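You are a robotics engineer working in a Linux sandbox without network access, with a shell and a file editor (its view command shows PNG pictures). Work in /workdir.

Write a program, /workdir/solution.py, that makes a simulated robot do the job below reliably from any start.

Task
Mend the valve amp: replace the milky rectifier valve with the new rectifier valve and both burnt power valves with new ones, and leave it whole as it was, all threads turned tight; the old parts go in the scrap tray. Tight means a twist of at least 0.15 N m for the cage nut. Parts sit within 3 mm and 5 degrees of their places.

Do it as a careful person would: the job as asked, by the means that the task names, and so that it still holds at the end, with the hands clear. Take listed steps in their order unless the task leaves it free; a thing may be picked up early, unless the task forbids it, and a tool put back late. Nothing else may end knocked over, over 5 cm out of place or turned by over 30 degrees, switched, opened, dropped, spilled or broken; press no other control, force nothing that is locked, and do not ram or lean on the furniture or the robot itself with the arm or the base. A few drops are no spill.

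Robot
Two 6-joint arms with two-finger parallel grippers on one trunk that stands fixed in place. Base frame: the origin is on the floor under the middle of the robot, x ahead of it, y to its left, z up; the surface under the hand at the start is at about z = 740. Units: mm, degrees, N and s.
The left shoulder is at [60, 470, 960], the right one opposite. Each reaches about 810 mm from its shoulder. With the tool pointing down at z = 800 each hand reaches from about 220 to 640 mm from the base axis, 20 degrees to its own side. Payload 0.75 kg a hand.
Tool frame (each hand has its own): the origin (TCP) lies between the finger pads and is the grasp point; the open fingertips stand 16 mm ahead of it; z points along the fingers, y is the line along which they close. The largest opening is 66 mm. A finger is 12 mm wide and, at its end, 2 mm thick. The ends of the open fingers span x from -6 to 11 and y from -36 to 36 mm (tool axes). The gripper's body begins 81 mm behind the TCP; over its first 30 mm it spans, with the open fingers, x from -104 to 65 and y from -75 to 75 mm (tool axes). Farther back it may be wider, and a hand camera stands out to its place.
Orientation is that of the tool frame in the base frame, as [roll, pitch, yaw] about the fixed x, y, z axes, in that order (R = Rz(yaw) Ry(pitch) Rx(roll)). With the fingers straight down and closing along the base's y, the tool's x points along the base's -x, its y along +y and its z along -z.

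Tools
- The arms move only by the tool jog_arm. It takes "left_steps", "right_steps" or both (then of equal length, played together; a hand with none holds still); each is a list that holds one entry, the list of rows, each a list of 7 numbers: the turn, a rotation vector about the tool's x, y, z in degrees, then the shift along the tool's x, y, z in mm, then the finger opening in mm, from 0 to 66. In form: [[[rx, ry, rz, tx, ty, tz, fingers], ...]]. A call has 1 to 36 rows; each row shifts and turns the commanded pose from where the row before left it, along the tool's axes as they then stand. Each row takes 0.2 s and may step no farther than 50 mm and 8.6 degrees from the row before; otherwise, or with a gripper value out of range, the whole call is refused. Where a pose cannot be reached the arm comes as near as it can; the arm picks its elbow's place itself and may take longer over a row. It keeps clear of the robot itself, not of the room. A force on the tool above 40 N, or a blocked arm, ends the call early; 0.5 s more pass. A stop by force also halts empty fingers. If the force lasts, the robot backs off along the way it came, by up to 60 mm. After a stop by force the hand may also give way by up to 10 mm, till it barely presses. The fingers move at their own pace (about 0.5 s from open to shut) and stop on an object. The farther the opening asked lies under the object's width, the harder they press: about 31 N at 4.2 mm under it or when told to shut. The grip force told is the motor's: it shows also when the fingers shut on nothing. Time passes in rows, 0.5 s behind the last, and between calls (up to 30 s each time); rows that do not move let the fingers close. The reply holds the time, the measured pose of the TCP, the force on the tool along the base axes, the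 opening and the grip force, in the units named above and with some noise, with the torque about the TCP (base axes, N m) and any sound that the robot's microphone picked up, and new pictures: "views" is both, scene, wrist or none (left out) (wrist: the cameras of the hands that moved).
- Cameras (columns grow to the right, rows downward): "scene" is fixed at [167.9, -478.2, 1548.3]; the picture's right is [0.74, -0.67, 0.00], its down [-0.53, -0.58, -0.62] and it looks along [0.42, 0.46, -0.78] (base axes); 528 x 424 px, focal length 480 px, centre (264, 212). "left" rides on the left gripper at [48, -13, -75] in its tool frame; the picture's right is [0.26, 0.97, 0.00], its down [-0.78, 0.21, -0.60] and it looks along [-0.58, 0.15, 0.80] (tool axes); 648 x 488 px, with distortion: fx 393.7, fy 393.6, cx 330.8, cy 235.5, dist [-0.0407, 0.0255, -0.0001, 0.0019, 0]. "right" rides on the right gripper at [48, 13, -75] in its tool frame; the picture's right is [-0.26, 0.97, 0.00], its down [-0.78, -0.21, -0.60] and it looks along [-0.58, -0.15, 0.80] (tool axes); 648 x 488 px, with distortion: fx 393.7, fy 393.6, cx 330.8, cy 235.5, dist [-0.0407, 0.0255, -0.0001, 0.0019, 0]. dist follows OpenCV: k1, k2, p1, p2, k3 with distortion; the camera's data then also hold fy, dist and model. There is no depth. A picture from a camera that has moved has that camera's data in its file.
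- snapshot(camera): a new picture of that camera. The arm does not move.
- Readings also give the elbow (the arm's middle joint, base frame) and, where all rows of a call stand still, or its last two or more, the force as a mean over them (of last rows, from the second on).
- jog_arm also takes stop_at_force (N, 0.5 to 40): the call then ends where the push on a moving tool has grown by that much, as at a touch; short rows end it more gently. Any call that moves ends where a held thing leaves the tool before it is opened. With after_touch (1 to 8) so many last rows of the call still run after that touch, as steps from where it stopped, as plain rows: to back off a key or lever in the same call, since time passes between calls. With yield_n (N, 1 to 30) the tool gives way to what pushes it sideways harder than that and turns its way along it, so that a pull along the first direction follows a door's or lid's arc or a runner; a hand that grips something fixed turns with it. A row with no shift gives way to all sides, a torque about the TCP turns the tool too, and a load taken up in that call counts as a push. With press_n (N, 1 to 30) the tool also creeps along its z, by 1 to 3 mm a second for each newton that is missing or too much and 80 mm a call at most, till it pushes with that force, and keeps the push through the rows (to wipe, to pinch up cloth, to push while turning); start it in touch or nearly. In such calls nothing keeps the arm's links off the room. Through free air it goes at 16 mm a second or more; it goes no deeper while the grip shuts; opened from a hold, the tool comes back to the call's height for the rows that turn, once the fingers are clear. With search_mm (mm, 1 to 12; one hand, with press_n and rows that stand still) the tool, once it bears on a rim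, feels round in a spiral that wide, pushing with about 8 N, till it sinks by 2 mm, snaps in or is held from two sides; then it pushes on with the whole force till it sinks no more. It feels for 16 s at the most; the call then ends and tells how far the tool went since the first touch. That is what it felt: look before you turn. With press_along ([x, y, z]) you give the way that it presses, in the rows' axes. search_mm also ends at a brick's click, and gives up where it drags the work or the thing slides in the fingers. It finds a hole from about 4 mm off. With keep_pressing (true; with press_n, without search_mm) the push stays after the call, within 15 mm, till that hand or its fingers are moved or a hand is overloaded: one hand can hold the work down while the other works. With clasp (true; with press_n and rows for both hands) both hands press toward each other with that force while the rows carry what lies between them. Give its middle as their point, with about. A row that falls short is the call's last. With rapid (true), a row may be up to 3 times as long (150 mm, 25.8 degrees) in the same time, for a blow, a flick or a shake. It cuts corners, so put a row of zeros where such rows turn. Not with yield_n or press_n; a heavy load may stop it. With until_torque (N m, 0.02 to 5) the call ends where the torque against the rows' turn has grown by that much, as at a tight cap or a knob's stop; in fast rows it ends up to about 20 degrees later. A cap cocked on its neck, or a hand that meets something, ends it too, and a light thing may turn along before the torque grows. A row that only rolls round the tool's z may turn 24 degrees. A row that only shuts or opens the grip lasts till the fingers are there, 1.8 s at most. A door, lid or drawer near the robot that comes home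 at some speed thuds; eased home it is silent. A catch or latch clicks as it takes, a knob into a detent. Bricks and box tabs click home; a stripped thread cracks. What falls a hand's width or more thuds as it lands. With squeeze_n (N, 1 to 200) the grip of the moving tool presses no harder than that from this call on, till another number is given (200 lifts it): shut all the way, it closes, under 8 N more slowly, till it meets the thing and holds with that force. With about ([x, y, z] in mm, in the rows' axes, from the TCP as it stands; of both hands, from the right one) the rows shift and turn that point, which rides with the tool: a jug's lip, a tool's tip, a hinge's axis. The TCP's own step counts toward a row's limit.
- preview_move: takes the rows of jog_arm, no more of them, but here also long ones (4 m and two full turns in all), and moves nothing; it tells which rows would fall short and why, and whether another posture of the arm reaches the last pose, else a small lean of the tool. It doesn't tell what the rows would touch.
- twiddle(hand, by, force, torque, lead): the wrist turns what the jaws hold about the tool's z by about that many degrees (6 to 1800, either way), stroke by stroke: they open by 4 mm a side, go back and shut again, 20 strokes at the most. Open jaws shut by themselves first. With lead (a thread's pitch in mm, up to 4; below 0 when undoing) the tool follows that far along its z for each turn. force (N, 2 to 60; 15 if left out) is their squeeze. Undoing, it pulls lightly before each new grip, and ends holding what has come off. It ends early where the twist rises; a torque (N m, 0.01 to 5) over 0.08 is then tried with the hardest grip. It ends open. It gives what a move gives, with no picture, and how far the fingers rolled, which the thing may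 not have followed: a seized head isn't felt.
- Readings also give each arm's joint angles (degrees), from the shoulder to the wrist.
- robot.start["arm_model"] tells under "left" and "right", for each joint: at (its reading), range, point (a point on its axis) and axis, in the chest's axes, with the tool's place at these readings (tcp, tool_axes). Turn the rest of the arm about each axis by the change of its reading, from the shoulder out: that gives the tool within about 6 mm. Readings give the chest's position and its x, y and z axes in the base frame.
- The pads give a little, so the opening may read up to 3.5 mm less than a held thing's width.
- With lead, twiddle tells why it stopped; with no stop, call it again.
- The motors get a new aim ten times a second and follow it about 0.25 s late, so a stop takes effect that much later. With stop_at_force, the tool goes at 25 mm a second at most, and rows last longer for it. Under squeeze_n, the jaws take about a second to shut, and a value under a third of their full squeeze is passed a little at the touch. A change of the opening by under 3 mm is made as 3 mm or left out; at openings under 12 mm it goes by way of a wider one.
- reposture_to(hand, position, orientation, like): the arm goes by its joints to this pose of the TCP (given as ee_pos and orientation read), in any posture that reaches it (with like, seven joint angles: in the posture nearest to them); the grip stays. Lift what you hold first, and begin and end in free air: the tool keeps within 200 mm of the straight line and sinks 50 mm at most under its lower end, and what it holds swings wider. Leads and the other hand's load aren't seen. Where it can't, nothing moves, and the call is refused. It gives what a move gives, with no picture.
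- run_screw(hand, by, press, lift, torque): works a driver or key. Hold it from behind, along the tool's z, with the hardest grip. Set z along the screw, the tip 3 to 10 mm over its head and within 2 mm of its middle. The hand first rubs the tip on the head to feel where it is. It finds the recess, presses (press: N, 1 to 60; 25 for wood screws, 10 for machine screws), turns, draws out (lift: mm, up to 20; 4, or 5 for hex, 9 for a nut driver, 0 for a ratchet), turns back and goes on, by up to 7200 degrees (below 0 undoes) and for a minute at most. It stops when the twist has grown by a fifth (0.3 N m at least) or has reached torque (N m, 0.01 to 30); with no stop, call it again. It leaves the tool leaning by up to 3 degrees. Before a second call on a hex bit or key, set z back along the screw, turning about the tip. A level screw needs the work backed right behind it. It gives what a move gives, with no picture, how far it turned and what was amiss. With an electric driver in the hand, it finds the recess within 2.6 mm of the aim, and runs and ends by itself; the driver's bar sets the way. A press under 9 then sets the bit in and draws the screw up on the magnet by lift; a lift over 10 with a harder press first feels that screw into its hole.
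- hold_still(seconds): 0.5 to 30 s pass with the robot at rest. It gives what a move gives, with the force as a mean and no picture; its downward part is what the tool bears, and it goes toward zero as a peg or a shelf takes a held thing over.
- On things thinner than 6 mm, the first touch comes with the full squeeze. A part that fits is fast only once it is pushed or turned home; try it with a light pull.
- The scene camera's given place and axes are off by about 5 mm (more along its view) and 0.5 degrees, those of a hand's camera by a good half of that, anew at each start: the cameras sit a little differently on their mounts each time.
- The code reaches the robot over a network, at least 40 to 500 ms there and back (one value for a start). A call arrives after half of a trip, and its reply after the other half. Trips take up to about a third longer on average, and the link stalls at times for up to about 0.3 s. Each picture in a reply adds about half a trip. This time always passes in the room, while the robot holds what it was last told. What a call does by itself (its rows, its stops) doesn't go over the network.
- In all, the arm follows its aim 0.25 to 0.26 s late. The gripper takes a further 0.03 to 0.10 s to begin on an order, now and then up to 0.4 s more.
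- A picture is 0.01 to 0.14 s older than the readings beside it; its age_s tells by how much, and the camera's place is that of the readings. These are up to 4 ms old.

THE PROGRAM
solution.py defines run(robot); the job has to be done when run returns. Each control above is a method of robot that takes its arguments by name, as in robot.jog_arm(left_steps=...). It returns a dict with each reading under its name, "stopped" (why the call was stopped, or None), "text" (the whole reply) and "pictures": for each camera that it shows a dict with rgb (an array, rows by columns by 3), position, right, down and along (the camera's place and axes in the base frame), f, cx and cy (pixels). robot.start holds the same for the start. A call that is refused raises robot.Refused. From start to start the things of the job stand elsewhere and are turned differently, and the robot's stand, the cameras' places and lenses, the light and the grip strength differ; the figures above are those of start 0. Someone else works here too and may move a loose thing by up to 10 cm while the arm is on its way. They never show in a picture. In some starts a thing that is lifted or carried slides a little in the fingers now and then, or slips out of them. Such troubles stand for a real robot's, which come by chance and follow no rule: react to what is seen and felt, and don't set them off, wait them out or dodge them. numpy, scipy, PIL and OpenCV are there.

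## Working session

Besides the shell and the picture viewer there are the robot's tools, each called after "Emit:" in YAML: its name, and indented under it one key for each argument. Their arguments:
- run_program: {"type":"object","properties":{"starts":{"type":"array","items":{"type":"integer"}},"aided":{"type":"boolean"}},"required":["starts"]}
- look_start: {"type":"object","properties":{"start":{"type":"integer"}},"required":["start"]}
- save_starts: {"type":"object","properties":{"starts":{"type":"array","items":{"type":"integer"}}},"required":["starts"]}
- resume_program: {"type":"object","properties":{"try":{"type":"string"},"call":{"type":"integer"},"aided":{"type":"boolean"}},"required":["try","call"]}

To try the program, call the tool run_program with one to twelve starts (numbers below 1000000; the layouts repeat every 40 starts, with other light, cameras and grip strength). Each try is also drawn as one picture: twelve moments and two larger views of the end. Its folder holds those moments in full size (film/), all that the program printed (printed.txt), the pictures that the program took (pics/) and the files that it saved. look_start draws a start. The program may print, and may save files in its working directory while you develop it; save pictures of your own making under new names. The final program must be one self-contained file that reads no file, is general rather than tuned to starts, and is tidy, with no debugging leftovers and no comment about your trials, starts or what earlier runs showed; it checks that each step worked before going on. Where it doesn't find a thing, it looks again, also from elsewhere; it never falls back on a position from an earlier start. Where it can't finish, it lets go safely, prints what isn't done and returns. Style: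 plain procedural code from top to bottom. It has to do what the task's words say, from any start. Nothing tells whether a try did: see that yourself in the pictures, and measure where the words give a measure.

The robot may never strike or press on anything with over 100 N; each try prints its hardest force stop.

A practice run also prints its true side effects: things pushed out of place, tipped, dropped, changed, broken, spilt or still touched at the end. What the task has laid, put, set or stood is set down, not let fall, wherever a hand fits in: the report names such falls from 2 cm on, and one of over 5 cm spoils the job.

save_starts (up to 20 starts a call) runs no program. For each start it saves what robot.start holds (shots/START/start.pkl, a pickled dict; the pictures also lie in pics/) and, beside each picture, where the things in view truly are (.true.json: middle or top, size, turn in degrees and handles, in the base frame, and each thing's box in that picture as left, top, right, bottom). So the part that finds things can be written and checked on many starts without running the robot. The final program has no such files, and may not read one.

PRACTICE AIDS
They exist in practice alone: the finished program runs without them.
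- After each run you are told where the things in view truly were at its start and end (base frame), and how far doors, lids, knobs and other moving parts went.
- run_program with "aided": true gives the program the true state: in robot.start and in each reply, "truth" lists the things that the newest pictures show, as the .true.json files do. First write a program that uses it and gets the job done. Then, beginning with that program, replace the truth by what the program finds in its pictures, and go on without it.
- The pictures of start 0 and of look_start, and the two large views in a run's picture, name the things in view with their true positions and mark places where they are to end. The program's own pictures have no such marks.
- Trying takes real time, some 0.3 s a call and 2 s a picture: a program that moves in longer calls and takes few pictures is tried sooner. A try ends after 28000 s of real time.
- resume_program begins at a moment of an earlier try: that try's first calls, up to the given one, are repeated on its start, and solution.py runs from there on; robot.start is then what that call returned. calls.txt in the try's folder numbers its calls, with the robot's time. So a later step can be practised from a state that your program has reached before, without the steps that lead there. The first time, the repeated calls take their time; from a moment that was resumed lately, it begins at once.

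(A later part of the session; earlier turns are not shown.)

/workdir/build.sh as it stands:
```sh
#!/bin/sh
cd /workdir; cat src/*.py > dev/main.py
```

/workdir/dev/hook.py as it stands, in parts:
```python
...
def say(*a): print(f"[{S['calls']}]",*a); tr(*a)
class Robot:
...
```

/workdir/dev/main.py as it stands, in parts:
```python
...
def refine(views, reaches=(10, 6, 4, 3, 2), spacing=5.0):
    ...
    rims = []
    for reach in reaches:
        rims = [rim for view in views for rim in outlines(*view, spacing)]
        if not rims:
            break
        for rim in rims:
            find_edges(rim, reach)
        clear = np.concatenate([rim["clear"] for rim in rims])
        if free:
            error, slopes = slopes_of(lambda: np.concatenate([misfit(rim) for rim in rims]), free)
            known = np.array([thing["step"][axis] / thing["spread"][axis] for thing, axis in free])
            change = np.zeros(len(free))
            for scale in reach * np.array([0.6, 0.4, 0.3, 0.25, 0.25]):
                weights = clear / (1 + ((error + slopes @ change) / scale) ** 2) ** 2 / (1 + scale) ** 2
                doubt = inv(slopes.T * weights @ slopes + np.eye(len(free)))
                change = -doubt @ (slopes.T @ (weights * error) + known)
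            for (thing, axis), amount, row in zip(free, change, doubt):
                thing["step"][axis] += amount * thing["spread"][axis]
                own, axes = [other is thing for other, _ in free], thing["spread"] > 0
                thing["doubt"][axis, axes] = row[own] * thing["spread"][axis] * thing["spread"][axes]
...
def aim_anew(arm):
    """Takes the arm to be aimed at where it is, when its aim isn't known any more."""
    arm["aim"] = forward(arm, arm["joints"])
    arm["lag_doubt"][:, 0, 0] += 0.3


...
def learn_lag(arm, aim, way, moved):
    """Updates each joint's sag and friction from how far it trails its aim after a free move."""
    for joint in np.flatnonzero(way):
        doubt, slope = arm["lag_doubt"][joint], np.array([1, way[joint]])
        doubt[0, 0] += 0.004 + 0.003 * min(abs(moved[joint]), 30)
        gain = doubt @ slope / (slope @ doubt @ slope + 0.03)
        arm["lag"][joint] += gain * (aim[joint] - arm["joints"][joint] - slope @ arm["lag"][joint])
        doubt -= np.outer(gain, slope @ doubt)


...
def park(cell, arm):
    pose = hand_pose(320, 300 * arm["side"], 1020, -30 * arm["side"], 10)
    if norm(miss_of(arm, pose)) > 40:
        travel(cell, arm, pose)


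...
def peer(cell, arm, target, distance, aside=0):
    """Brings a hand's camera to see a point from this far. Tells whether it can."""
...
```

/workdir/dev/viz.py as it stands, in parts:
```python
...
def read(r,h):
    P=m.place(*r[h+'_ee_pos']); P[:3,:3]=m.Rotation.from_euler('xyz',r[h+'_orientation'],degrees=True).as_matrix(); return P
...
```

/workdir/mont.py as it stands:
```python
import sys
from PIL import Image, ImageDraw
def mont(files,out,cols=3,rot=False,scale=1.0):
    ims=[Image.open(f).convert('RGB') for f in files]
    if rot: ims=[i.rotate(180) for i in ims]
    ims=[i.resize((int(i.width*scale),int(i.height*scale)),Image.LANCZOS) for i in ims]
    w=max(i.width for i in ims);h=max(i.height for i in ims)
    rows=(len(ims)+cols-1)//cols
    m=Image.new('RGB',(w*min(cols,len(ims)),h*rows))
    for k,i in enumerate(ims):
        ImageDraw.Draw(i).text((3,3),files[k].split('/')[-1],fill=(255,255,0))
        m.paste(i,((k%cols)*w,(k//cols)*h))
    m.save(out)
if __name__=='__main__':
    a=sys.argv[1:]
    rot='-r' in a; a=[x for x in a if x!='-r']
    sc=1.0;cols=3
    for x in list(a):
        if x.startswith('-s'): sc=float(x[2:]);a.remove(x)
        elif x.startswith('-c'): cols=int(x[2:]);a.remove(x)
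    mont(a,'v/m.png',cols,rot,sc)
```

```bash
cd /workdir; grep -E "^\[(25[89]|26[0-9]) .*LOOK" runs/064_start9/trace.txt | cut -c1-220; ls runs/064_start9/fit_26*; python3 mont.py -c2 runs/064_start9/fit_26[0-4]_0.jpg
```

```text
[258 670s] LOOK check_home ok amp 0.78/535 r[ 0.3 -0.2  0.  -0.1 -0.1  0.1] l[-0.1  0.  -0.7  0.1 -0.1  0. ] new0 0.74/198 d[-0.3 -0.   0.1 -0.2 -0.   0. ] 2.0s
[261 680s] LOOK sight ok amp 0.92/371 r[ 1.1 -0.5  0.6  0.1 -0.1 -0.2] holder 0.60/79 d[3.7 3.  0.  0.  0.  8.3] new1 0.71/100 d[ 0.2 -0.1  0.1  0.  -0.   0. ] 2.2s
[263 684s] LOOK sight ok amp 0.95/369 r[ 0.2 -0.1  0.1 -0.1  0.  -0.1] holder 0.54/90 d[0.1 0.  0.  0.  0.  0. ] new1 0.72/137 d[-0. -0.  0. -0. -0. -0.] 1.4s
runs/064_start9/fit_261_0.jpg
runs/064_start9/fit_263_0.jpg
```

View /workdir/v/m.png

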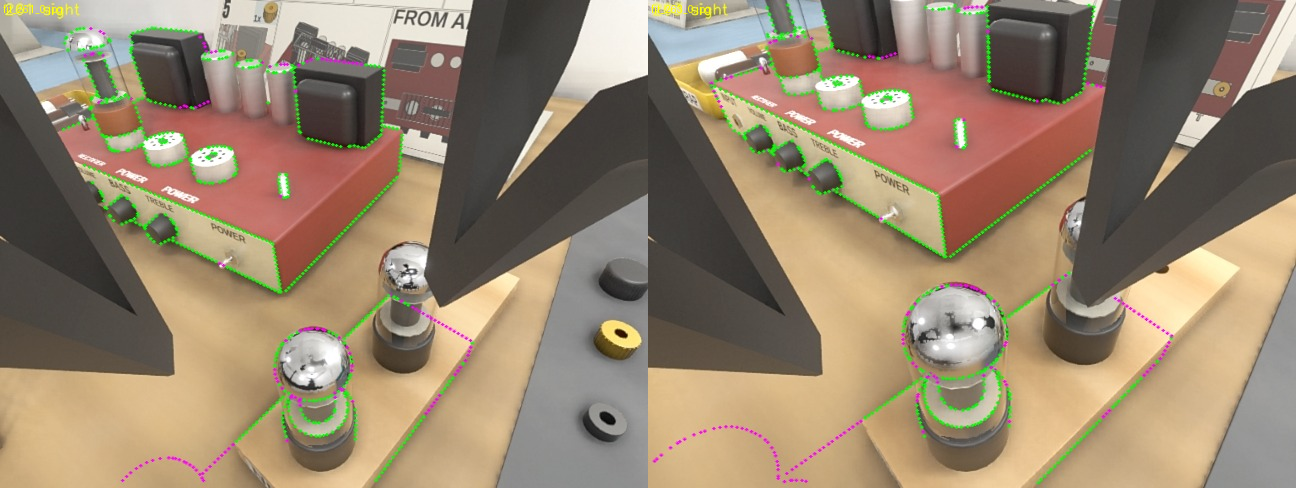

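```bash
cd /workdir; python3 - <<'E'
p='src/d_arm.py'; s=open(p).read()
a='''        arm["lag"][joint] += gain * (aim[joint] - arm["joints"][joint] - slope @ arm["lag"][joint])
'''
b='''        arm["lag"][joint] += gain * np.clip(aim[joint] - arm["joints"][joint] - slope @ arm["lag"][joint], -3, 3)
'''
assert a in s; s=s.replace(a,b)
a='''        if free:
            aim_anew(arm)
'''
b='''        if free:
            aim_anew(arm)
            arm["lag"][:, 0] = 0
'''
assert a in s; s=s.replace(a,b); open(p,'w').write(s)
E
./build.sh; cat dev/sol_stuck.py; cat > dev/sol_lag.py <<'E'
import sys; sys.path.insert(0,'/workdir/dev')
import hook, numpy as np
import main as m
def run(robot):
    _att=m.attempt
    def attempt(robot,cell,step,*a):
        if step is m.take_nut_off:
            R=cell['right']
            def go():
                for p in ((70,-490,1055),(60,-480,1055)):
                    ok=m.peer(cell,R,np.array([147.,-397,838]),337,25); hook.say('peer',ok,R['joints'],R['lag'][:,0])
                    m.park(cell,R); hook.say('park',R['joints'],R['lag'][:,0])
            try: go()
            except m.Trouble as e: hook.say('T',e,R['lag'][:,0])
            R['lag'][:,0]+=(9.6,0,0,0,0,9.2); hook.say('INJECT LAG')
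        if step is m.scrap_valve and a[0]==0:
            cell['left']['lag'][:,0]+=(0,5,5,0,0,7); hook.say('INJECT LAG left')
        if step is m.scrap_valve and a[0]==1: return False
        return _att(robot,cell,step,*a)
    m.attempt=attempt
    m.run(hook.Robot(robot))
E
cp dev/sol_lag.py solution.py
```

```text
import sys; sys.path.insert(0,'/workdir/dev')
import hook
import main as m
def run(robot):
    robot=hook.Robot(robot)
    import pickle
    st=pickle.load(open('/workdir/shots/147/start.pkl','rb'))
    now=robot.start
    robot.start=st
    left, right = m.new_arm(robot, "left"), m.new_arm(robot, "right")
    for a in left,right: m.note(a,now); a['aim']=m.forward(a,a['joints'])
    cell = dict(left=left, right=right, lost=None, things=[left["hand"], right["hand"], m.body(m.np.eye(4), m.stand_shape())])
    print(m.attempt(robot,cell,m.survey))
    print([m.world_pose(cell[k])[:3,3] for k in ('amp','tray','holder')])
```

Emit:
run_program:
  starts: [9,20]

```text
start 9: the program ran to its end; ended at 509 s after 183 calls; force stops 1, the hardest at 47 N; side effects: none; picture: runs/065_start9/film.png
truly, at the start (base frame, mm): valve cage middle [501.0, -50.0, 854.0], turned -90.0 degrees; new rectifier valve middle [513.0, -296.0, 789.0], turned -100.0 degrees; new power valve middle [450.0, -285.0, 785.0], turned -100.0 degrees; new power valve middle [387.0, -274.0, 785.0], turned -100.0 degrees; cage nut middle [501.0, -174.0, 806.0], turned -90.0 degrees; milky rectifier valve middle [501.0, 7.0, 841.0], turned -90.0 degrees; burnt power valve middle [501.0, -50.0, 837.0], turned -90.0 degrees; burnt power valve middle [501.0, -107.0, 837.0], turned -90.0 degrees; scrap tray top [537.0, 230.0, 744.0], turned -90.0 degrees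; valve holder middle [450.0, -285.0, 748.0], turned -100.0 degrees; valve amplifier middle [540.0, -50.0, 800.0], turned -90.0 degrees; scrap tray middle [537.0, 230.0, 755.0], turned -90.0 degrees; thumb nut middle [527.0, -385.0, 748.0], turned -90.0 degrees
truly, at the end (base frame, mm): valve cage middle [271.0, -47.0, 800.0], turned -90.0 degrees; new rectifier valve middle [513.0, -296.0, 789.0], turned -100.0 degrees; new power valve middle [450.0, -285.0, 785.0], turned -100.0 degrees; new power valve middle [387.0, -274.0, 785.0], turned -100.0 degrees; cage nut middle [372.0, -108.0, 749.0], turned 157.0 degrees; milky rectifier valve middle [538.0, 269.0, 761.0], turned 87.0 degrees; burnt power valve middle [501.0, -50.0, 837.0], turned -90.0 degrees; burnt power valve middle [501.0, -107.0, 837.0], turned -90.0 degrees; scrap tray top [537.0, 230.0, 744.0], turned -90.0 degrees; valve holder middle [450.0, -285.0, 748.0], turned -100.0 degrees; tailpiece spacer middle [472.0, -385.0, 746.0], turned -90.0 degrees; thumbwheel middle [472.0, -440.0, 746.0], turned -90.0 degrees; thumb nut middle [527.0, -385.0, 748.0], turned -90.0 degrees; scrap tray middle [537.0, 230.0, 755.0], turned -90.0 degrees; thumbwheel middle [472.0, -495.0, 746.0], turned -90.0 degrees; thumb nut middle [527.0, -440.0, 748.0], turned -90.0 degrees
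[32] peer True [ -76.1  -67.3  133.7    1.1  112.4 -140. ] [ 2.6  0.2 -0.4 -0.6  0.   2.6]
[33] park [ 35.8 -15.7 115.2  -0.5  69.6   6.7] [ 0.6  0.2 -0.3 -0.5  0.   0.6]
[34] peer True [ -77.   -66.8  133.5    1.2  112.6 -140.6] [ 2.9  0.2 -0.4 -0.8 -0.2  3. ]
[35] park [ 35.9 -15.8 115.3  -0.5  69.3   6.8] [ 0.9  0.2 -0.3 -0.6 -0.   0.9]
[35] INJECT LAG
[36] Trouble: the right arm was stopped: stopped in row 18 (right hand): the force on the tool passed its limit at 47 N (the readings are from after the stop); the commanded pose is now the measured one.
[41] Trouble: the right arm didn't get to its place.
[151] INJECT LAG left
[153] Trouble: the left arm didn't get to its place.
[181] Not done: scrap the first burnt power valve; scrap the second burnt power valve; fit the new rectifier valve; fit the first new power valve; fit the second new power valve; put the cage back; put the cage nut back; turn the cage nut tight.

start 20: the program ran to its end; ended at 561 s after 181 calls; force stops 1, the hardest at 41 N; side effects: none; picture: runs/065_start20/film.png
truly, at the start (base frame, mm): valve cage middle [501.0, -50.0, 854.0], turned -90.0 degrees; new rectifier valve middle [519.0, -281.0, 789.0], turned -95.0 degrees; new power valve middle [455.0, -275.0, 785.0], turned -95.0 degrees; new power valve middle [391.0, -269.0, 785.0], turned -95.0 degrees; cage nut middle [501.0, -174.0, 806.0], turned -90.0 degrees; milky rectifier valve middle [501.0, 7.0, 841.0], turned -90.0 degrees; burnt power valve middle [501.0, -50.0, 837.0], turned -90.0 degrees; burnt power valve middle [501.0, -107.0, 837.0], turned -90.0 degrees; scrap tray top [537.0, 230.0, 744.0], turned -90.0 degrees; valve holder middle [455.0, -275.0, 748.0], turned -95.0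 degrees; valve amplifier middle [540.0, -50.0, 800.0], turned -90.0 degrees; tailpiece spacer middle [472.0, -385.0, 746.0], turned -90.0 degrees; scrap tray middle [537.0, 230.0, 755.0], turned -90.0 degrees; thumb nut middle [527.0, -385.0, 748.0], turned -90.0 degrees
truly, at the end (base frame, mm): valve cage middle [270.0, -46.0, 800.0], turned -90.0 degrees; new rectifier valve middle [519.0, -281.0, 789.0], turned -95.0 degrees; new power valve middle [455.0, -275.0, 785.0], turned -95.0 degrees; new power valve middle [391.0, -269.0, 785.0], turned -95.0 degrees; cage nut middle [371.0, -110.0, 749.0], turned -172.0 degrees; milky rectifier valve middle [540.0, 271.0, 761.0], turned 88.0 degrees; burnt power valve middle [501.0, -50.0, 837.0], turned -90.0 degrees; burnt power valve middle [500.0, -107.0, 837.0], turned -90.0 degrees; scrap tray top [537.0, 230.0, 744.0], turned -90.0 degrees; valve holder middle [455.0, -275.0, 748.0], turned -95.0 degrees; tailpiece spacer middle [472.0, -385.0, 746.0], turned -90.0 degrees; thumbwheel middle [472.0, -440.0, 746.0], turned -90.0 degrees; power plug middle [310.0, 515.0, 746.0], turned 80.0 degrees; thumb nut middle [527.0, -385.0, 748.0], turned -90.0 degrees; scrap tray middle [537.0, 230.0, 755.0], turned -90.0 degrees; thumbwheel middle [472.0, -495.0, 746.0], turned -90.0 degrees
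[32] peer True [ -79.   -67.6  134.6    0.2  112.5 -144.9] [ 2.4 -0.1 -0.2 -0.5  0.   2.5]
[34] park [ 36.  -16.5 116.   -1.3  69.9   4.8] [ 0.8  0.  -0.  -0.4 -0.3  0.9]
[35] peer True [ -81.1  -67.3  134.3    0.5  112.2 -147. ] [ 3.1 -0.1 -0.2 -0.7  0.1  3.3]
[37] park [ 36.6 -16.7 116.5  -1.5  69.6   5.5] [ 1.   0.2 -0.4 -0.5  0.1  1.1]
[37] INJECT LAG
[38] Trouble: the right arm was stopped: stopped in row 18 (right hand): the force on the tool passed its limit at 41 N (the readings are from after the stop); the commanded pose is now the measured one.
[43] Trouble: the right arm didn't get to its place.
[149] INJECT LAG left
[151] Trouble: the left arm didn't get to its place.
[179] Not done: scrap the first burnt power valve; scrap the second burnt power valve; fit the new rectifier valve; fit the first new power valve; fit the second new power valve; put the cage back; put the cage nut back; turn the cage nut tight.
```

```bash
cd /workdir; ./build.sh; diff -r bak/src_ctx13 src; awk 'length>130' dev/main.py | wc -l; python3 -c "import ast;ast.parse(open('dev/main.py').read())"; grep -nE "open\(|import |pickle|truth|print\(" dev/main.py; cp dev/main.py solution.py; cp solution.py bak/solution_066.py; rm -rf bak/src_ctx14; cp -r src bak/src_ctx14; wc -l solution.py; md5sum solution.py
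```

```text
diff -r bak/src_ctx13/d_arm.py src/d_arm.py
142c142
<         arm["lag"][joint] += gain * (aim[joint] - arm["joints"][joint] - slope @ arm["lag"][joint])
---
>         arm["lag"][joint] += gain * np.clip(aim[joint] - arm["joints"][joint] - slope @ arm["lag"][joint], -3, 3)
177a178
>             arm["lag"][:, 0] = 0
diff -r bak/src_ctx13/e_look.py src/e_look.py
67c67
<     Tells whether the hands and the first loose thing fit; a poor fit changes nothing."""
---
>     Tells whether the hands fit, and the first loose thing too, about where it was; a poor fit changes nothing."""
83c83
<     good = fits(0.5)
---
>     good = fits(0.5) and all(thing["held"] or norm(thing["step"][:3]) < 10 + 2.5 * spread[0] for thing, spread in loose[:1])
diff -r bak/src_ctx13/f_job.py src/f_job.py
419c419
<         if firm and nut["pose"][2, 3] < NUT_HOME[2, 3] + 1.8:
---
>         if firm and nut["pose"][2, 3] < NUT_HOME[2, 3] + THREAD / 2:
0
1:import cv2
2:import numpy as np
3:from scipy.spatial import ConvexHull
4:from scipy.spatial.transform import Rotation
1588:            print(f"Trouble: {trouble}.")
1605:            print("Not done:", "; ".join(text for text, *_ in STEPS[number:]) + ".")
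1608:        print("The amp is mended.")
1610 solution.py
6a3816b5a584651ec5c7d894aacdfbde  solution.py
```

Emit:
run_program:
  starts: [160,161,162,163,164,165,166,167,168,169]

```text
start 160: the program ran to its end; ended at 1258 s after 475 calls; force stops 0; side effects: none; picture: runs/066_start160/film.png
truly, at the start (base frame, mm): valve cage middle [501.0, -50.0, 854.0], turned -90.0 degrees; new rectifier valve middle [547.0, -287.0, 789.0], turned -77.0 degrees; new power valve middle [484.0, -302.0, 785.0], turned -77.0 degrees; new power valve middle [422.0, -316.0, 785.0], turned -77.0 degrees; cage nut middle [501.0, -174.0, 806.0], turned -90.0 degrees; milky rectifier valve middle [501.0, 7.0, 841.0], turned -90.0 degrees; burnt power valve middle [501.0, -50.0, 837.0], turned -90.0 degrees; burnt power valve middle [501.0, -107.0, 837.0], turned -90.0 degrees; scrap tray top [537.0, 230.0, 744.0], turned -90.0 degrees; valve holder middle [484.0, -302.0, 748.0], turned -77.0 degrees; valve amplifier middle [540.0, -50.0, 800.0], turned -90.0 degrees; tailpiece spacer middle [472.0, -385.0, 746.0], turned -90.0 degrees; thumb nut middle [527.0, -385.0, 748.0], turned -90.0 degrees
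truly, at the end (base frame, mm): valve cage middle [502.0, -49.0, 854.0], turned -90.0 degrees; new rectifier valve middle [501.0, 7.0, 841.0], turned -91.0 degrees; new power valve middle [501.0, -50.0, 837.0], turned -91.0 degrees; new power valve middle [501.0, -107.0, 837.0], turned -91.0 degrees; cage nut middle [501.0, -174.0, 806.0], turned 75.0 degrees; milky rectifier valve middle [544.0, 266.0, 761.0], turned 80.0 degrees; burnt power valve middle [541.0, 229.0, 759.0], turned 76.0 degrees; burnt power valve middle [540.0, 188.0, 759.0], turned 88.0 degrees; scrap tray top [536.0, 228.0, 744.0], turned -90.0 degrees; valve holder middle [496.0, -297.0, 748.0], turned -77.0 degrees; tailpiece spacer middle [472.0, -385.0, 746.0], turned -90.0 degrees; thumbwheel middle [472.0, -440.0, 746.0], turned -90.0 degrees; thumb nut middle [527.0, -385.0, 748.0], turned -90.0 degrees; scrap tray middle [536.0, 228.0, 755.0], turned -90.0 degrees; thumb nut middle [527.0, -440.0, 748.0], turned -90.0 degrees; thumbwheel middle [472.0, -495.0, 746.0], turned -90.0 degrees
The amp is mended.

start 161: the program ran to its end; ended at 1066 s after 430 calls; force stops 0; side effects: none; picture: runs/066_start161/film.png
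truly, at the start (base frame, mm): valve cage middle [501.0, -50.0, 854.0], turned -90.0 degrees; new rectifier valve middle [526.0, -300.0, 789.0], turned -92.0 degrees; new power valve middle [462.0, -297.0, 785.0], turned -92.0 degrees; new power valve middle [398.0, -295.0, 785.0], turned -92.0 degrees; cage nut middle [501.0, -174.0, 806.0], turned -90.0 degrees; milky rectifier valve middle [501.0, 7.0, 841.0], turned -90.0 degrees; burnt power valve middle [501.0, -50.0, 837.0], turned -90.0 degrees; burnt power valve middle [501.0, -107.0, 837.0], turned -90.0 degrees; scrap tray top [537.0, 230.0, 744.0], turned -90.0 degrees; valve holder middle [462.0, -297.0, 748.0], turned -92.0 degrees; valve amplifier middle [540.0, -50.0, 800.0], turned -90.0 degrees; scrap tray middle [537.0, 230.0, 755.0], turned -90.0 degrees; thumb nut middle [527.0, -385.0, 748.0], turned -90.0 degrees
truly, at the end (base frame, mm): valve cage middle [501.0, -50.0, 854.0], turned -90.0 degrees; new rectifier valve middle [502.0, 8.0, 841.0], turned -91.0 degrees; new power valve middle [501.0, -49.0, 837.0], turned -91.0 degrees; new power valve middle [501.0, -106.0, 837.0], turned -90.0 degrees; cage nut middle [501.0, -173.0, 806.0], turned 78.0 degrees; milky rectifier valve middle [543.0, 267.0, 761.0], turned 86.0 degrees; burnt power valve middle [544.0, 233.0, 759.0], turned 35.0 degrees; burnt power valve middle [545.0, 187.0, 759.0], turned 88.0 degrees; scrap tray top [536.0, 226.0, 744.0], turned -89.0 degrees; valve holder middle [475.0, -293.0, 748.0], turned -91.0 degrees; tailpiece spacer middle [472.0, -385.0, 746.0], turned -90.0 degrees; power plug middle [310.0, 515.0, 746.0], turned 80.0 degrees; scrap tray middle [536.0, 226.0, 755.0], turned -89.0 degrees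; thumbwheel middle [472.0, -440.0, 746.0], turned -90.0 degrees; thumb nut middle [527.0, -385.0, 748.0], turned -90.0 degrees; power lead middle [409.0, 535.0, 743.0]
The amp is mended.

start 162: the program ran to its end; ended at 949 s after 342 calls; force stops 0; side effects: none; picture: runs/066_start162/film.png
truly, at the start (base frame, mm): valve cage middle [501.0, -50.0, 854.0], turned -90.0 degrees; new rectifier valve middle [530.0, -298.0, 789.0], turned -85.0 degrees; new power valve middle [466.0, -304.0, 785.0], turned -85.0 degrees; new power valve middle [403.0, -309.0, 785.0], turned -85.0 degrees; cage nut middle [501.0, -174.0, 806.0], turned -90.0 degrees; milky rectifier valve middle [501.0, 7.0, 841.0], turned -90.0 degrees; burnt power valve middle [501.0, -50.0, 837.0], turned -90.0 degrees; burnt power valve middle [501.0, -107.0, 837.0], turned -90.0 degrees; scrap tray top [537.0, 230.0, 744.0], turned -90.0 degrees; valve holder middle [466.0, -304.0, 748.0], turned -85.0 degrees; tailpiece spacer middle [472.0, -385.0, 746.0], turned -90.0 degrees; thumb nut middle [527.0, -385.0, 748.0], turned -90.0 degrees; thumbwheel middle [472.0, -440.0, 746.0], turned -90.0 degrees; thumb nut middle [527.0, -440.0, 748.0], turned -90.0 degrees; tone knob middle [582.0, -385.0, 750.0], turned -90.0 degrees; thumbwheel middle [472.0, -495.0, 746.0], turned -90.0 degrees
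truly, at the end (base frame, mm): valve cage middle [273.0, -46.0, 800.0], turned -90.0 degrees; new rectifier valve middle [501.0, 7.0, 841.0], turned -88.0 degrees; new power valve middle [479.0, -270.0, 766.0], turned 29.0 degrees; new power valve middle [408.0, -320.0, 785.0], turned -83.0 degrees; cage nut middle [373.0, -106.0, 749.0], turned 98.0 degrees; milky rectifier valve middle [541.0, 266.0, 761.0], turned 78.0 degrees; burnt power valve middle [541.0, 229.0, 759.0], turned 81.0 degrees; burnt power valve middle [542.0, 186.0, 759.0], turned 86.0 degrees; scrap tray top [536.0, 226.0, 744.0], turned -89.0 degrees; valve holder middle [471.0, -315.0, 748.0], turned -86.0 degrees; tailpiece spacer middle [472.0, -385.0, 746.0], turned -90.0 degrees; power plug middle [310.0, 515.0, 746.0], turned 80.0 degrees; thumbwheel middle [472.0, -440.0, 746.0], turned -90.0 degrees; thumb nut middle [527.0, -385.0, 748.0], turned -90.0 degrees; scrap tray middle [536.0, 226.0, 755.0], turned -89.0 degrees; power plug middle [310.0, 555.0, 746.0], turned -60.0 degrees
Trouble: the right arm was stopped: stopped in row 8 (right hand): the held thing left the tool; the commanded pose is now the measured one.
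Trouble: the right arm didn't get to its place.
Trouble: the new valve isn't where it was.
Trouble: the new valve isn't where it was.
Trouble: the new valve isn't where it was.
Trouble: the new valve isn't where it was.
Trouble: the new valve isn't where it was.
Trouble: the new valve isn't where it was.
Trouble: the new valve isn't where it was.
Not done: fit the first new power valve; fit the second new power valve; put the cage back; put the cage nut back; turn the cage nut tight.

start 163: the program ran to its end; ended at 2300 s after 681 calls; force stops 0; side effects: none; picture: runs/066_start163/film.png
truly, at the start (base frame, mm): valve cage middle [501.0, -50.0, 854.0], turned -90.0 degrees; new rectifier valve middle [508.0, -266.0, 789.0], turned -79.0 degrees; new power valve middle [445.0, -279.0, 785.0], turned -79.0 degrees; new power valve middle [382.0, -291.0, 785.0], turned -79.0 degrees; cage nut middle [501.0, -174.0, 806.0], turned -90.0 degrees; milky rectifier valve middle [501.0, 7.0, 841.0], turned -90.0 degrees; burnt power valve middle [501.0, -50.0, 837.0], turned -90.0 degrees; burnt power valve middle [501.0, -107.0, 837.0], turned -90.0 degrees; scrap tray top [537.0, 230.0, 744.0], turned -90.0 degrees; valve holder middle [445.0, -279.0, 748.0], turned -79.0 degrees; valve amplifier middle [540.0, -50.0, 800.0], turned -90.0 degrees; tailpiece spacer middle [472.0, -385.0, 746.0], turned -90.0 degrees; scrap tray middle [537.0, 230.0, 755.0], turned -90.0 degrees; thumb nut middle [527.0, -385.0, 748.0], turned -90.0 degrees
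truly, at the end (base frame, mm): valve cage middle [502.0, -49.0, 854.0], turned -90.0 degrees; new rectifier valve middle [501.0, 7.0, 841.0], turned -91.0 degrees; new power valve middle [501.0, -50.0, 837.0], turned -91.0 degrees; new power valve middle [500.0, -107.0, 837.0], turned -91.0 degrees; cage nut middle [385.0, -128.0, 751.0], turned 158.0 degrees; milky rectifier valve middle [538.0, 264.0, 761.0], turned 86.0 degrees; burnt power valve middle [542.0, 227.0, 759.0], turned 74.0 degrees; burnt power valve middle [541.0, 185.0, 759.0], turned 88.0 degrees; scrap tray top [536.0, 224.0, 744.0], turned -89.0 degrees; valve holder middle [456.0, -275.0, 748.0], turned -79.0 degrees; tailpiece spacer middle [472.0, -385.0, 746.0], turned -90.0 degrees; thumbwheel middle [472.0, -440.0, 746.0], turned -90.0 degrees; scrap tray middle [536.0, 224.0, 755.0], turned -89.0 degrees; power plug middle [310.0, 515.0, 746.0], turned 80.0 degrees; thumb nut middle [527.0, -385.0, 748.0], turned -90.0 degrees; thumbwheel middle [472.0, -495.0, 746.0], turned -90.0 degrees
Trouble: the right arm was stopped: stopped in row 5 (right hand): the held thing left the tool; the commanded pose is now the measured one.
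Trouble: the nut isn't where it was.
Trouble: the nut isn't where it was.
Trouble: the nut isn't where it was.
Trouble: the nut isn't where it was.
Trouble: the nut isn't where it was.
Trouble: the nut isn't where it was.
Not done: put the cage nut back; turn the cage nut tight.

start 164: the program ran to its end; ended at 1243 s after 434 calls; force stops 0; side effects: none; picture: runs/066_start164/film.png
truly, at the start (base frame, mm): valve cage middle [501.0, -50.0, 854.0], turned -90.0 degrees; new rectifier valve middle [502.0, -303.0, 789.0], turned -88.0 degrees; new power valve middle [438.0, -305.0, 785.0], turned -88.0 degrees; new power valve middle [374.0, -308.0, 785.0], turned -88.0 degrees; cage nut middle [501.0, -174.0, 806.0], turned -90.0 degrees; milky rectifier valve middle [501.0, 7.0, 841.0], turned -90.0 degrees; burnt power valve middle [501.0, -50.0, 837.0], turned -90.0 degrees; burnt power valve middle [501.0, -107.0, 837.0], turned -90.0 degrees; scrap tray top [537.0, 230.0, 744.0], turned -90.0 degrees; valve holder middle [438.0, -305.0, 748.0], turned -88.0 degrees; tailpiece spacer middle [472.0, -385.0, 746.0], turned -90.0 degrees; thumb nut middle [527.0, -385.0, 748.0], turned -90.0 degrees; thumbwheel middle [472.0, -440.0, 746.0], turned -90.0 degrees; valve amplifier middle [540.0, -50.0, 800.0], turned -90.0 degrees; thumb nut middle [527.0, -440.0, 748.0], turned -90.0 degrees; tone knob middle [582.0, -385.0, 750.0], turned -90.0 degrees
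truly, at the end (base frame, mm): valve cage middle [500.0, -49.0, 854.0], turned -91.0 degrees; new rectifier valve middle [501.0, 8.0, 841.0], turned -91.0 degrees; new power valve middle [500.0, -49.0, 837.0], turned -91.0 degrees; new power valve middle [500.0, -106.0, 837.0], turned -91.0 degrees; cage nut middle [499.0, -173.0, 806.0], turned 122.0 degrees; milky rectifier valve middle [544.0, 279.0, 761.0], turned 81.0 degrees; burnt power valve middle [542.0, 234.0, 759.0], turned 76.0 degrees; burnt power valve middle [543.0, 192.0, 759.0], turned 87.0 degrees; scrap tray top [536.0, 229.0, 744.0], turned -90.0 degrees; valve holder middle [448.0, -302.0, 748.0], turned -87.0 degrees; tailpiece spacer middle [472.0, -385.0, 746.0], turned -90.0 degrees; thumbwheel middle [472.0, -440.0, 746.0], turned -90.0 degrees; thumb nut middle [527.0, -385.0, 748.0], turned -90.0 degrees; scrap tray middle [536.0, 229.0, 755.0], turned -90.0 degrees; thumbwheel middle [472.0, -495.0, 746.0], turned -90.0 degrees; thumb nut middle [527.0, -440.0, 748.0], turned -90.0 degrees
The amp is mended.

start 165: the program ran to its end; ended at 1105 s after 462 calls; force stops 0; side effects: none; picture: runs/066_start165/film.png
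truly, at the start (base frame, mm): valve cage middle [501.0, -50.0, 854.0], turned -90.0 degrees; new rectifier valve middle [579.0, -283.0, 789.0], turned -82.0 degrees; new power valve middle [515.0, -292.0, 785.0], turned -82.0 degrees; new power valve middle [452.0, -301.0, 785.0], turned -82.0 degrees; cage nut middle [501.0, -174.0, 806.0], turned -90.0 degrees; milky rectifier valve middle [501.0, 7.0, 841.0], turned -90.0 degrees; burnt power valve middle [501.0, -50.0, 837.0], turned -90.0 degrees; burnt power valve middle [501.0, -107.0, 837.0], turned -90.0 degrees; scrap tray top [537.0, 230.0, 744.0], turned -90.0 degrees; valve amplifier middle [540.0, -50.0, 800.0], turned -90.0 degrees; scrap tray middle [537.0, 230.0, 755.0], turned -90.0 degrees; valve holder middle [515.0, -292.0, 748.0], turned -82.0 degrees
truly, at the end (base frame, mm): valve cage middle [499.0, -49.0, 854.0], turned -90.0 degrees; new rectifier valve middle [501.0, 8.0, 841.0], turned -91.0 degrees; new power valve middle [500.0, -49.0, 837.0], turned -91.0 degrees; new power valve middle [500.0, -106.0, 837.0], turned -91.0 degrees; cage nut middle [499.0, -173.0, 806.0], turned 32.0 degrees; milky rectifier valve middle [542.0, 270.0, 761.0], turned 87.0 degrees; burnt power valve middle [540.0, 231.0, 759.0], turned 83.0 degrees; burnt power valve middle [541.0, 192.0, 759.0], turned 87.0 degrees; scrap tray top [537.0, 230.0, 744.0], turned -90.0 degrees; tailpiece spacer middle [472.0, -385.0, 746.0], turned -90.0 degrees; valve holder middle [526.0, -289.0, 748.0], turned -82.0 degrees; thumbwheel middle [472.0, -440.0, 746.0], turned -90.0 degrees; thumb nut middle [527.0, -385.0, 748.0], turned -90.0 degrees; power plug middle [310.0, 515.0, 746.0], turned 80.0 degrees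; scrap tray middle [537.0, 230.0, 755.0], turned -90.0 degrees; thumb nut middle [527.0, -440.0, 748.0], turned -90.0 degrees
The amp is mended.

start 166: the program ran to its end; ended at 1098 s after 449 calls; force stops 0; side effects: none; picture: runs/066_start166/film.png
truly, at the start (base frame, mm): valve cage middle [501.0, -50.0, 854.0], turned -90.0 degrees; new rectifier valve middle [522.0, -277.0, 789.0], turned -85.0 degrees; new power valve middle [458.0, -283.0, 785.0], turned -85.0 degrees; new power valve middle [395.0, -288.0, 785.0], turned -85.0 degrees; cage nut middle [501.0, -174.0, 806.0], turned -90.0 degrees; milky rectifier valve middle [501.0, 7.0, 841.0], turned -90.0 degrees; burnt power valve middle [501.0, -50.0, 837.0], turned -90.0 degrees; burnt power valve middle [501.0, -107.0, 837.0], turned -90.0 degrees; scrap tray top [537.0, 230.0, 744.0], turned -90.0 degrees; valve holder middle [458.0, -283.0, 748.0], turned -85.0 degrees; valve amplifier middle [540.0, -50.0, 800.0], turned -90.0 degrees; scrap tray middle [537.0, 230.0, 755.0], turned -90.0 degrees
truly, at the end (base frame, mm): valve cage middle [500.0, -49.0, 854.0], turned -90.0 degrees; new rectifier valve middle [500.0, 8.0, 841.0], turned -91.0 degrees; new power valve middle [500.0, -49.0, 837.0], turned -91.0 degrees; new power valve middle [499.0, -106.0, 837.0], turned -91.0 degrees; cage nut middle [498.0, -173.0, 806.0], turned -102.0 degrees; milky rectifier valve middle [541.0, 270.0, 761.0], turned 81.0 degrees; burnt power valve middle [545.0, 229.0, 759.0], turned 79.0 degrees; burnt power valve middle [544.0, 189.0, 759.0], turned 88.0 degrees; scrap tray top [537.0, 228.0, 744.0], turned -90.0 degrees; valve holder middle [470.0,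 -278.0, 748.0], turned -84.0 degrees; tailpiece spacer middle [472.0, -385.0, 746.0], turned -90.0 degrees; power plug middle [310.0, 515.0, 746.0], turned 80.0 degrees; thumbwheel middle [472.0, -440.0, 746.0], turned -90.0 degrees; scrap tray middle [537.0, 228.0, 755.0], turned -90.0 degrees; thumb nut middle [527.0, -385.0, 748.0], turned -90.0 degrees; power lead middle [409.0, 535.0, 743.0]
The amp is mended.

start 167: the program ran to its end; ended at 1242 s after 452 calls; force stops 0; side effects: none; picture: runs/066_start167/film.png
truly, at the start (base frame, mm): valve cage middle [501.0, -50.0, 854.0], turned -90.0 degrees; new rectifier valve middle [538.0, -300.0, 789.0], turned -92.0 degrees; new power valve middle [474.0, -297.0, 785.0], turned -92.0 degrees; new power valve middle [410.0, -295.0, 785.0], turned -92.0 degrees; cage nut middle [501.0, -174.0, 806.0], turned -90.0 degrees; milky rectifier valve middle [501.0, 7.0, 841.0], turned -90.0 degrees; burnt power valve middle [501.0, -50.0, 837.0], turned -90.0 degrees; burnt power valve middle [501.0, -107.0, 837.0], turned -90.0 degrees; scrap tray top [537.0, 230.0, 744.0], turned -90.0 degrees; valve holder middle [474.0, -297.0, 748.0], turned -92.0 degrees; tailpiece spacer middle [472.0, -385.0, 746.0], turned -90.0 degrees; thumb nut middle [527.0, -385.0, 748.0], turned -90.0 degrees; thumbwheel middle [472.0, -440.0, 746.0], turned -90.0 degrees; thumb nut middle [527.0, -440.0, 748.0], turned -90.0 degrees; valve amplifier middle [540.0, -50.0, 800.0], turned -90.0 degrees; tone knob middle [582.0, -385.0, 750.0], turned -90.0 degrees
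truly, at the end (base frame, mm): valve cage middle [502.0, -49.0, 854.0], turned -90.0 degrees; new rectifier valve middle [501.0, 7.0, 841.0], turned -92.0 degrees; new power valve middle [501.0, -50.0, 837.0], turned -92.0 degrees; new power valve middle [501.0, -107.0, 837.0], turned -91.0 degrees; cage nut middle [500.0, -174.0, 806.0], turned -147.0 degrees; milky rectifier valve middle [538.0, 266.0, 761.0], turned 85.0 degrees; burnt power valve middle [541.0, 229.0, 759.0], turned 76.0 degrees; burnt power valve middle [544.0, 186.0, 759.0], turned 87.0 degrees; scrap tray top [536.0, 226.0, 744.0], turned -89.0 degrees; valve holder middle [486.0, -296.0, 748.0], turned -92.0 degrees; tailpiece spacer middle [472.0, -385.0, 746.0], turned -90.0 degrees; thumbwheel middle [472.0, -440.0, 746.0], turned -90.0 degrees; scrap tray middle [536.0, 226.0, 755.0], turned -89.0 degrees; thumb nut middle [527.0, -385.0, 748.0], turned -90.0 degrees; thumbwheel middle [472.0, -495.0, 746.0], turned -90.0 degrees; thumb nut middle [527.0, -440.0, 748.0], turned -90.0 degrees
The amp is mended.

start 168: the program ran to its end; ended at 1136 s after 439 calls; force stops 0; side effects: none; picture: runs/066_start168/film.png
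truly, at the start (base frame, mm): valve cage middle [501.0, -50.0, 854.0], turned -90.0 degrees; new rectifier valve middle [590.0, -254.0, 789.0], turned -90.0 degrees; new power valve middle [526.0, -254.0, 785.0], turned -90.0 degrees; new power valve middle [462.0, -254.0, 785.0], turned -90.0 degrees; cage nut middle [501.0, -174.0, 806.0], turned -90.0 degrees; milky rectifier valve middle [501.0, 7.0, 841.0], turned -90.0 degrees; burnt power valve middle [501.0, -50.0, 837.0], turned -90.0 degrees; burnt power valve middle [501.0, -107.0, 837.0], turned -90.0 degrees; scrap tray top [537.0, 230.0, 744.0], turned -90.0 degrees; valve holder middle [526.0, -254.0, 748.0], turned -90.0 degrees; valve amplifier middle [540.0, -50.0, 800.0], turned -90.0 degrees; tailpiece spacer middle [472.0, -385.0, 746.0], turned -90.0 degrees; thumb nut middle [527.0, -385.0, 748.0], turned -90.0 degrees; scrap tray middle [537.0, 230.0, 755.0], turned -90.0 degrees; thumbwheel middle [472.0, -440.0, 746.0], turned -90.0 degrees
truly, at the end (base frame, mm): valve cage middle [500.0, -50.0, 854.0], turned -90.0 degrees; new rectifier valve middle [501.0, 8.0, 841.0], turned -91.0 degrees; new power valve middle [500.0, -49.0, 837.0], turned -91.0 degrees; new power valve middle [500.0, -106.0, 837.0], turned -91.0 degrees; cage nut middle [499.0, -173.0, 806.0], turned 170.0 degrees; milky rectifier valve middle [543.0, 271.0, 761.0], turned 85.0 degrees; burnt power valve middle [543.0, 233.0, 759.0], turned 79.0 degrees; burnt power valve middle [544.0, 192.0, 759.0], turned 87.0 degrees; scrap tray top [537.0, 228.0, 744.0], turned -90.0 degrees; tailpiece spacer middle [472.0, -385.0, 746.0], turned -90.0 degrees; thumbwheel middle [472.0, -440.0, 746.0], turned -90.0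 degrees; thumb nut middle [527.0, -385.0, 748.0], turned -90.0 degrees; valve holder middle [534.0, -251.0, 748.0], turned -90.0 degrees; power plug middle [310.0, 515.0, 746.0], turned 80.0 degrees; scrap tray middle [537.0, 228.0, 755.0], turned -90.0 degrees; thumbwheel middle [472.0, -495.0, 746.0], turned -90.0 degrees
The amp is mended.

start 169: the program ran to its end; ended at 1191 s after 449 calls; force stops 0; side effects: none; picture: runs/066_start169/film.png
truly, at the start (base frame, mm): valve cage middle [501.0, -50.0, 854.0], turned -90.0 degrees; new rectifier valve middle [513.0, -296.0, 789.0], turned -100.0 degrees; new power valve middle [450.0, -285.0, 785.0], turned -100.0 degrees; new power valve middle [387.0, -274.0, 785.0], turned -100.0 degrees; cage nut middle [501.0, -174.0, 806.0], turned -90.0 degrees; milky rectifier valve middle [501.0, 7.0, 841.0], turned -90.0 degrees; burnt power valve middle [501.0, -50.0, 837.0], turned -90.0 degrees; burnt power valve middle [501.0, -107.0, 837.0], turned -90.0 degrees; scrap tray top [537.0, 230.0, 744.0], turned -90.0 degrees; valve holder middle [450.0, -285.0, 748.0], turned -100.0 degrees; valve amplifier middle [540.0, -50.0, 800.0], turned -90.0 degrees
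truly, at the end (base frame, mm): valve cage middle [501.0, -49.0, 854.0], turned -90.0 degrees; new rectifier valve middle [501.0, 8.0, 841.0], turned -91.0 degrees; new power valve middle [501.0, -49.0, 837.0], turned -91.0 degrees; new power valve middle [500.0, -106.0, 837.0], turned -91.0 degrees; cage nut middle [500.0, -173.0, 806.0], turned -72.0 degrees; milky rectifier valve middle [544.0, 269.0, 761.0], turned 86.0 degrees; burnt power valve middle [545.0, 231.0, 759.0], turned 81.0 degrees; burnt power valve middle [543.0, 191.0, 759.0], turned 87.0 degrees; scrap tray top [537.0, 230.0, 744.0], turned -90.0 degrees; valve holder middle [462.0, -283.0, 748.0], turned -100.0 degrees; tailpiece spacer middle [472.0, -385.0, 746.0], turned -90.0 degrees; thumbwheel middle [472.0, -440.0, 746.0], turned -90.0 degrees; power plug middle [310.0, 515.0, 746.0], turned 80.0 degrees; thumb nut middle [527.0, -385.0, 748.0], turned -90.0 degrees; scrap tray middle [537.0, 230.0, 755.0], turned -90.0 degrees; thumbwheel middle [472.0, -495.0, 746.0], turned -90.0 degrees
The amp is mended.
```

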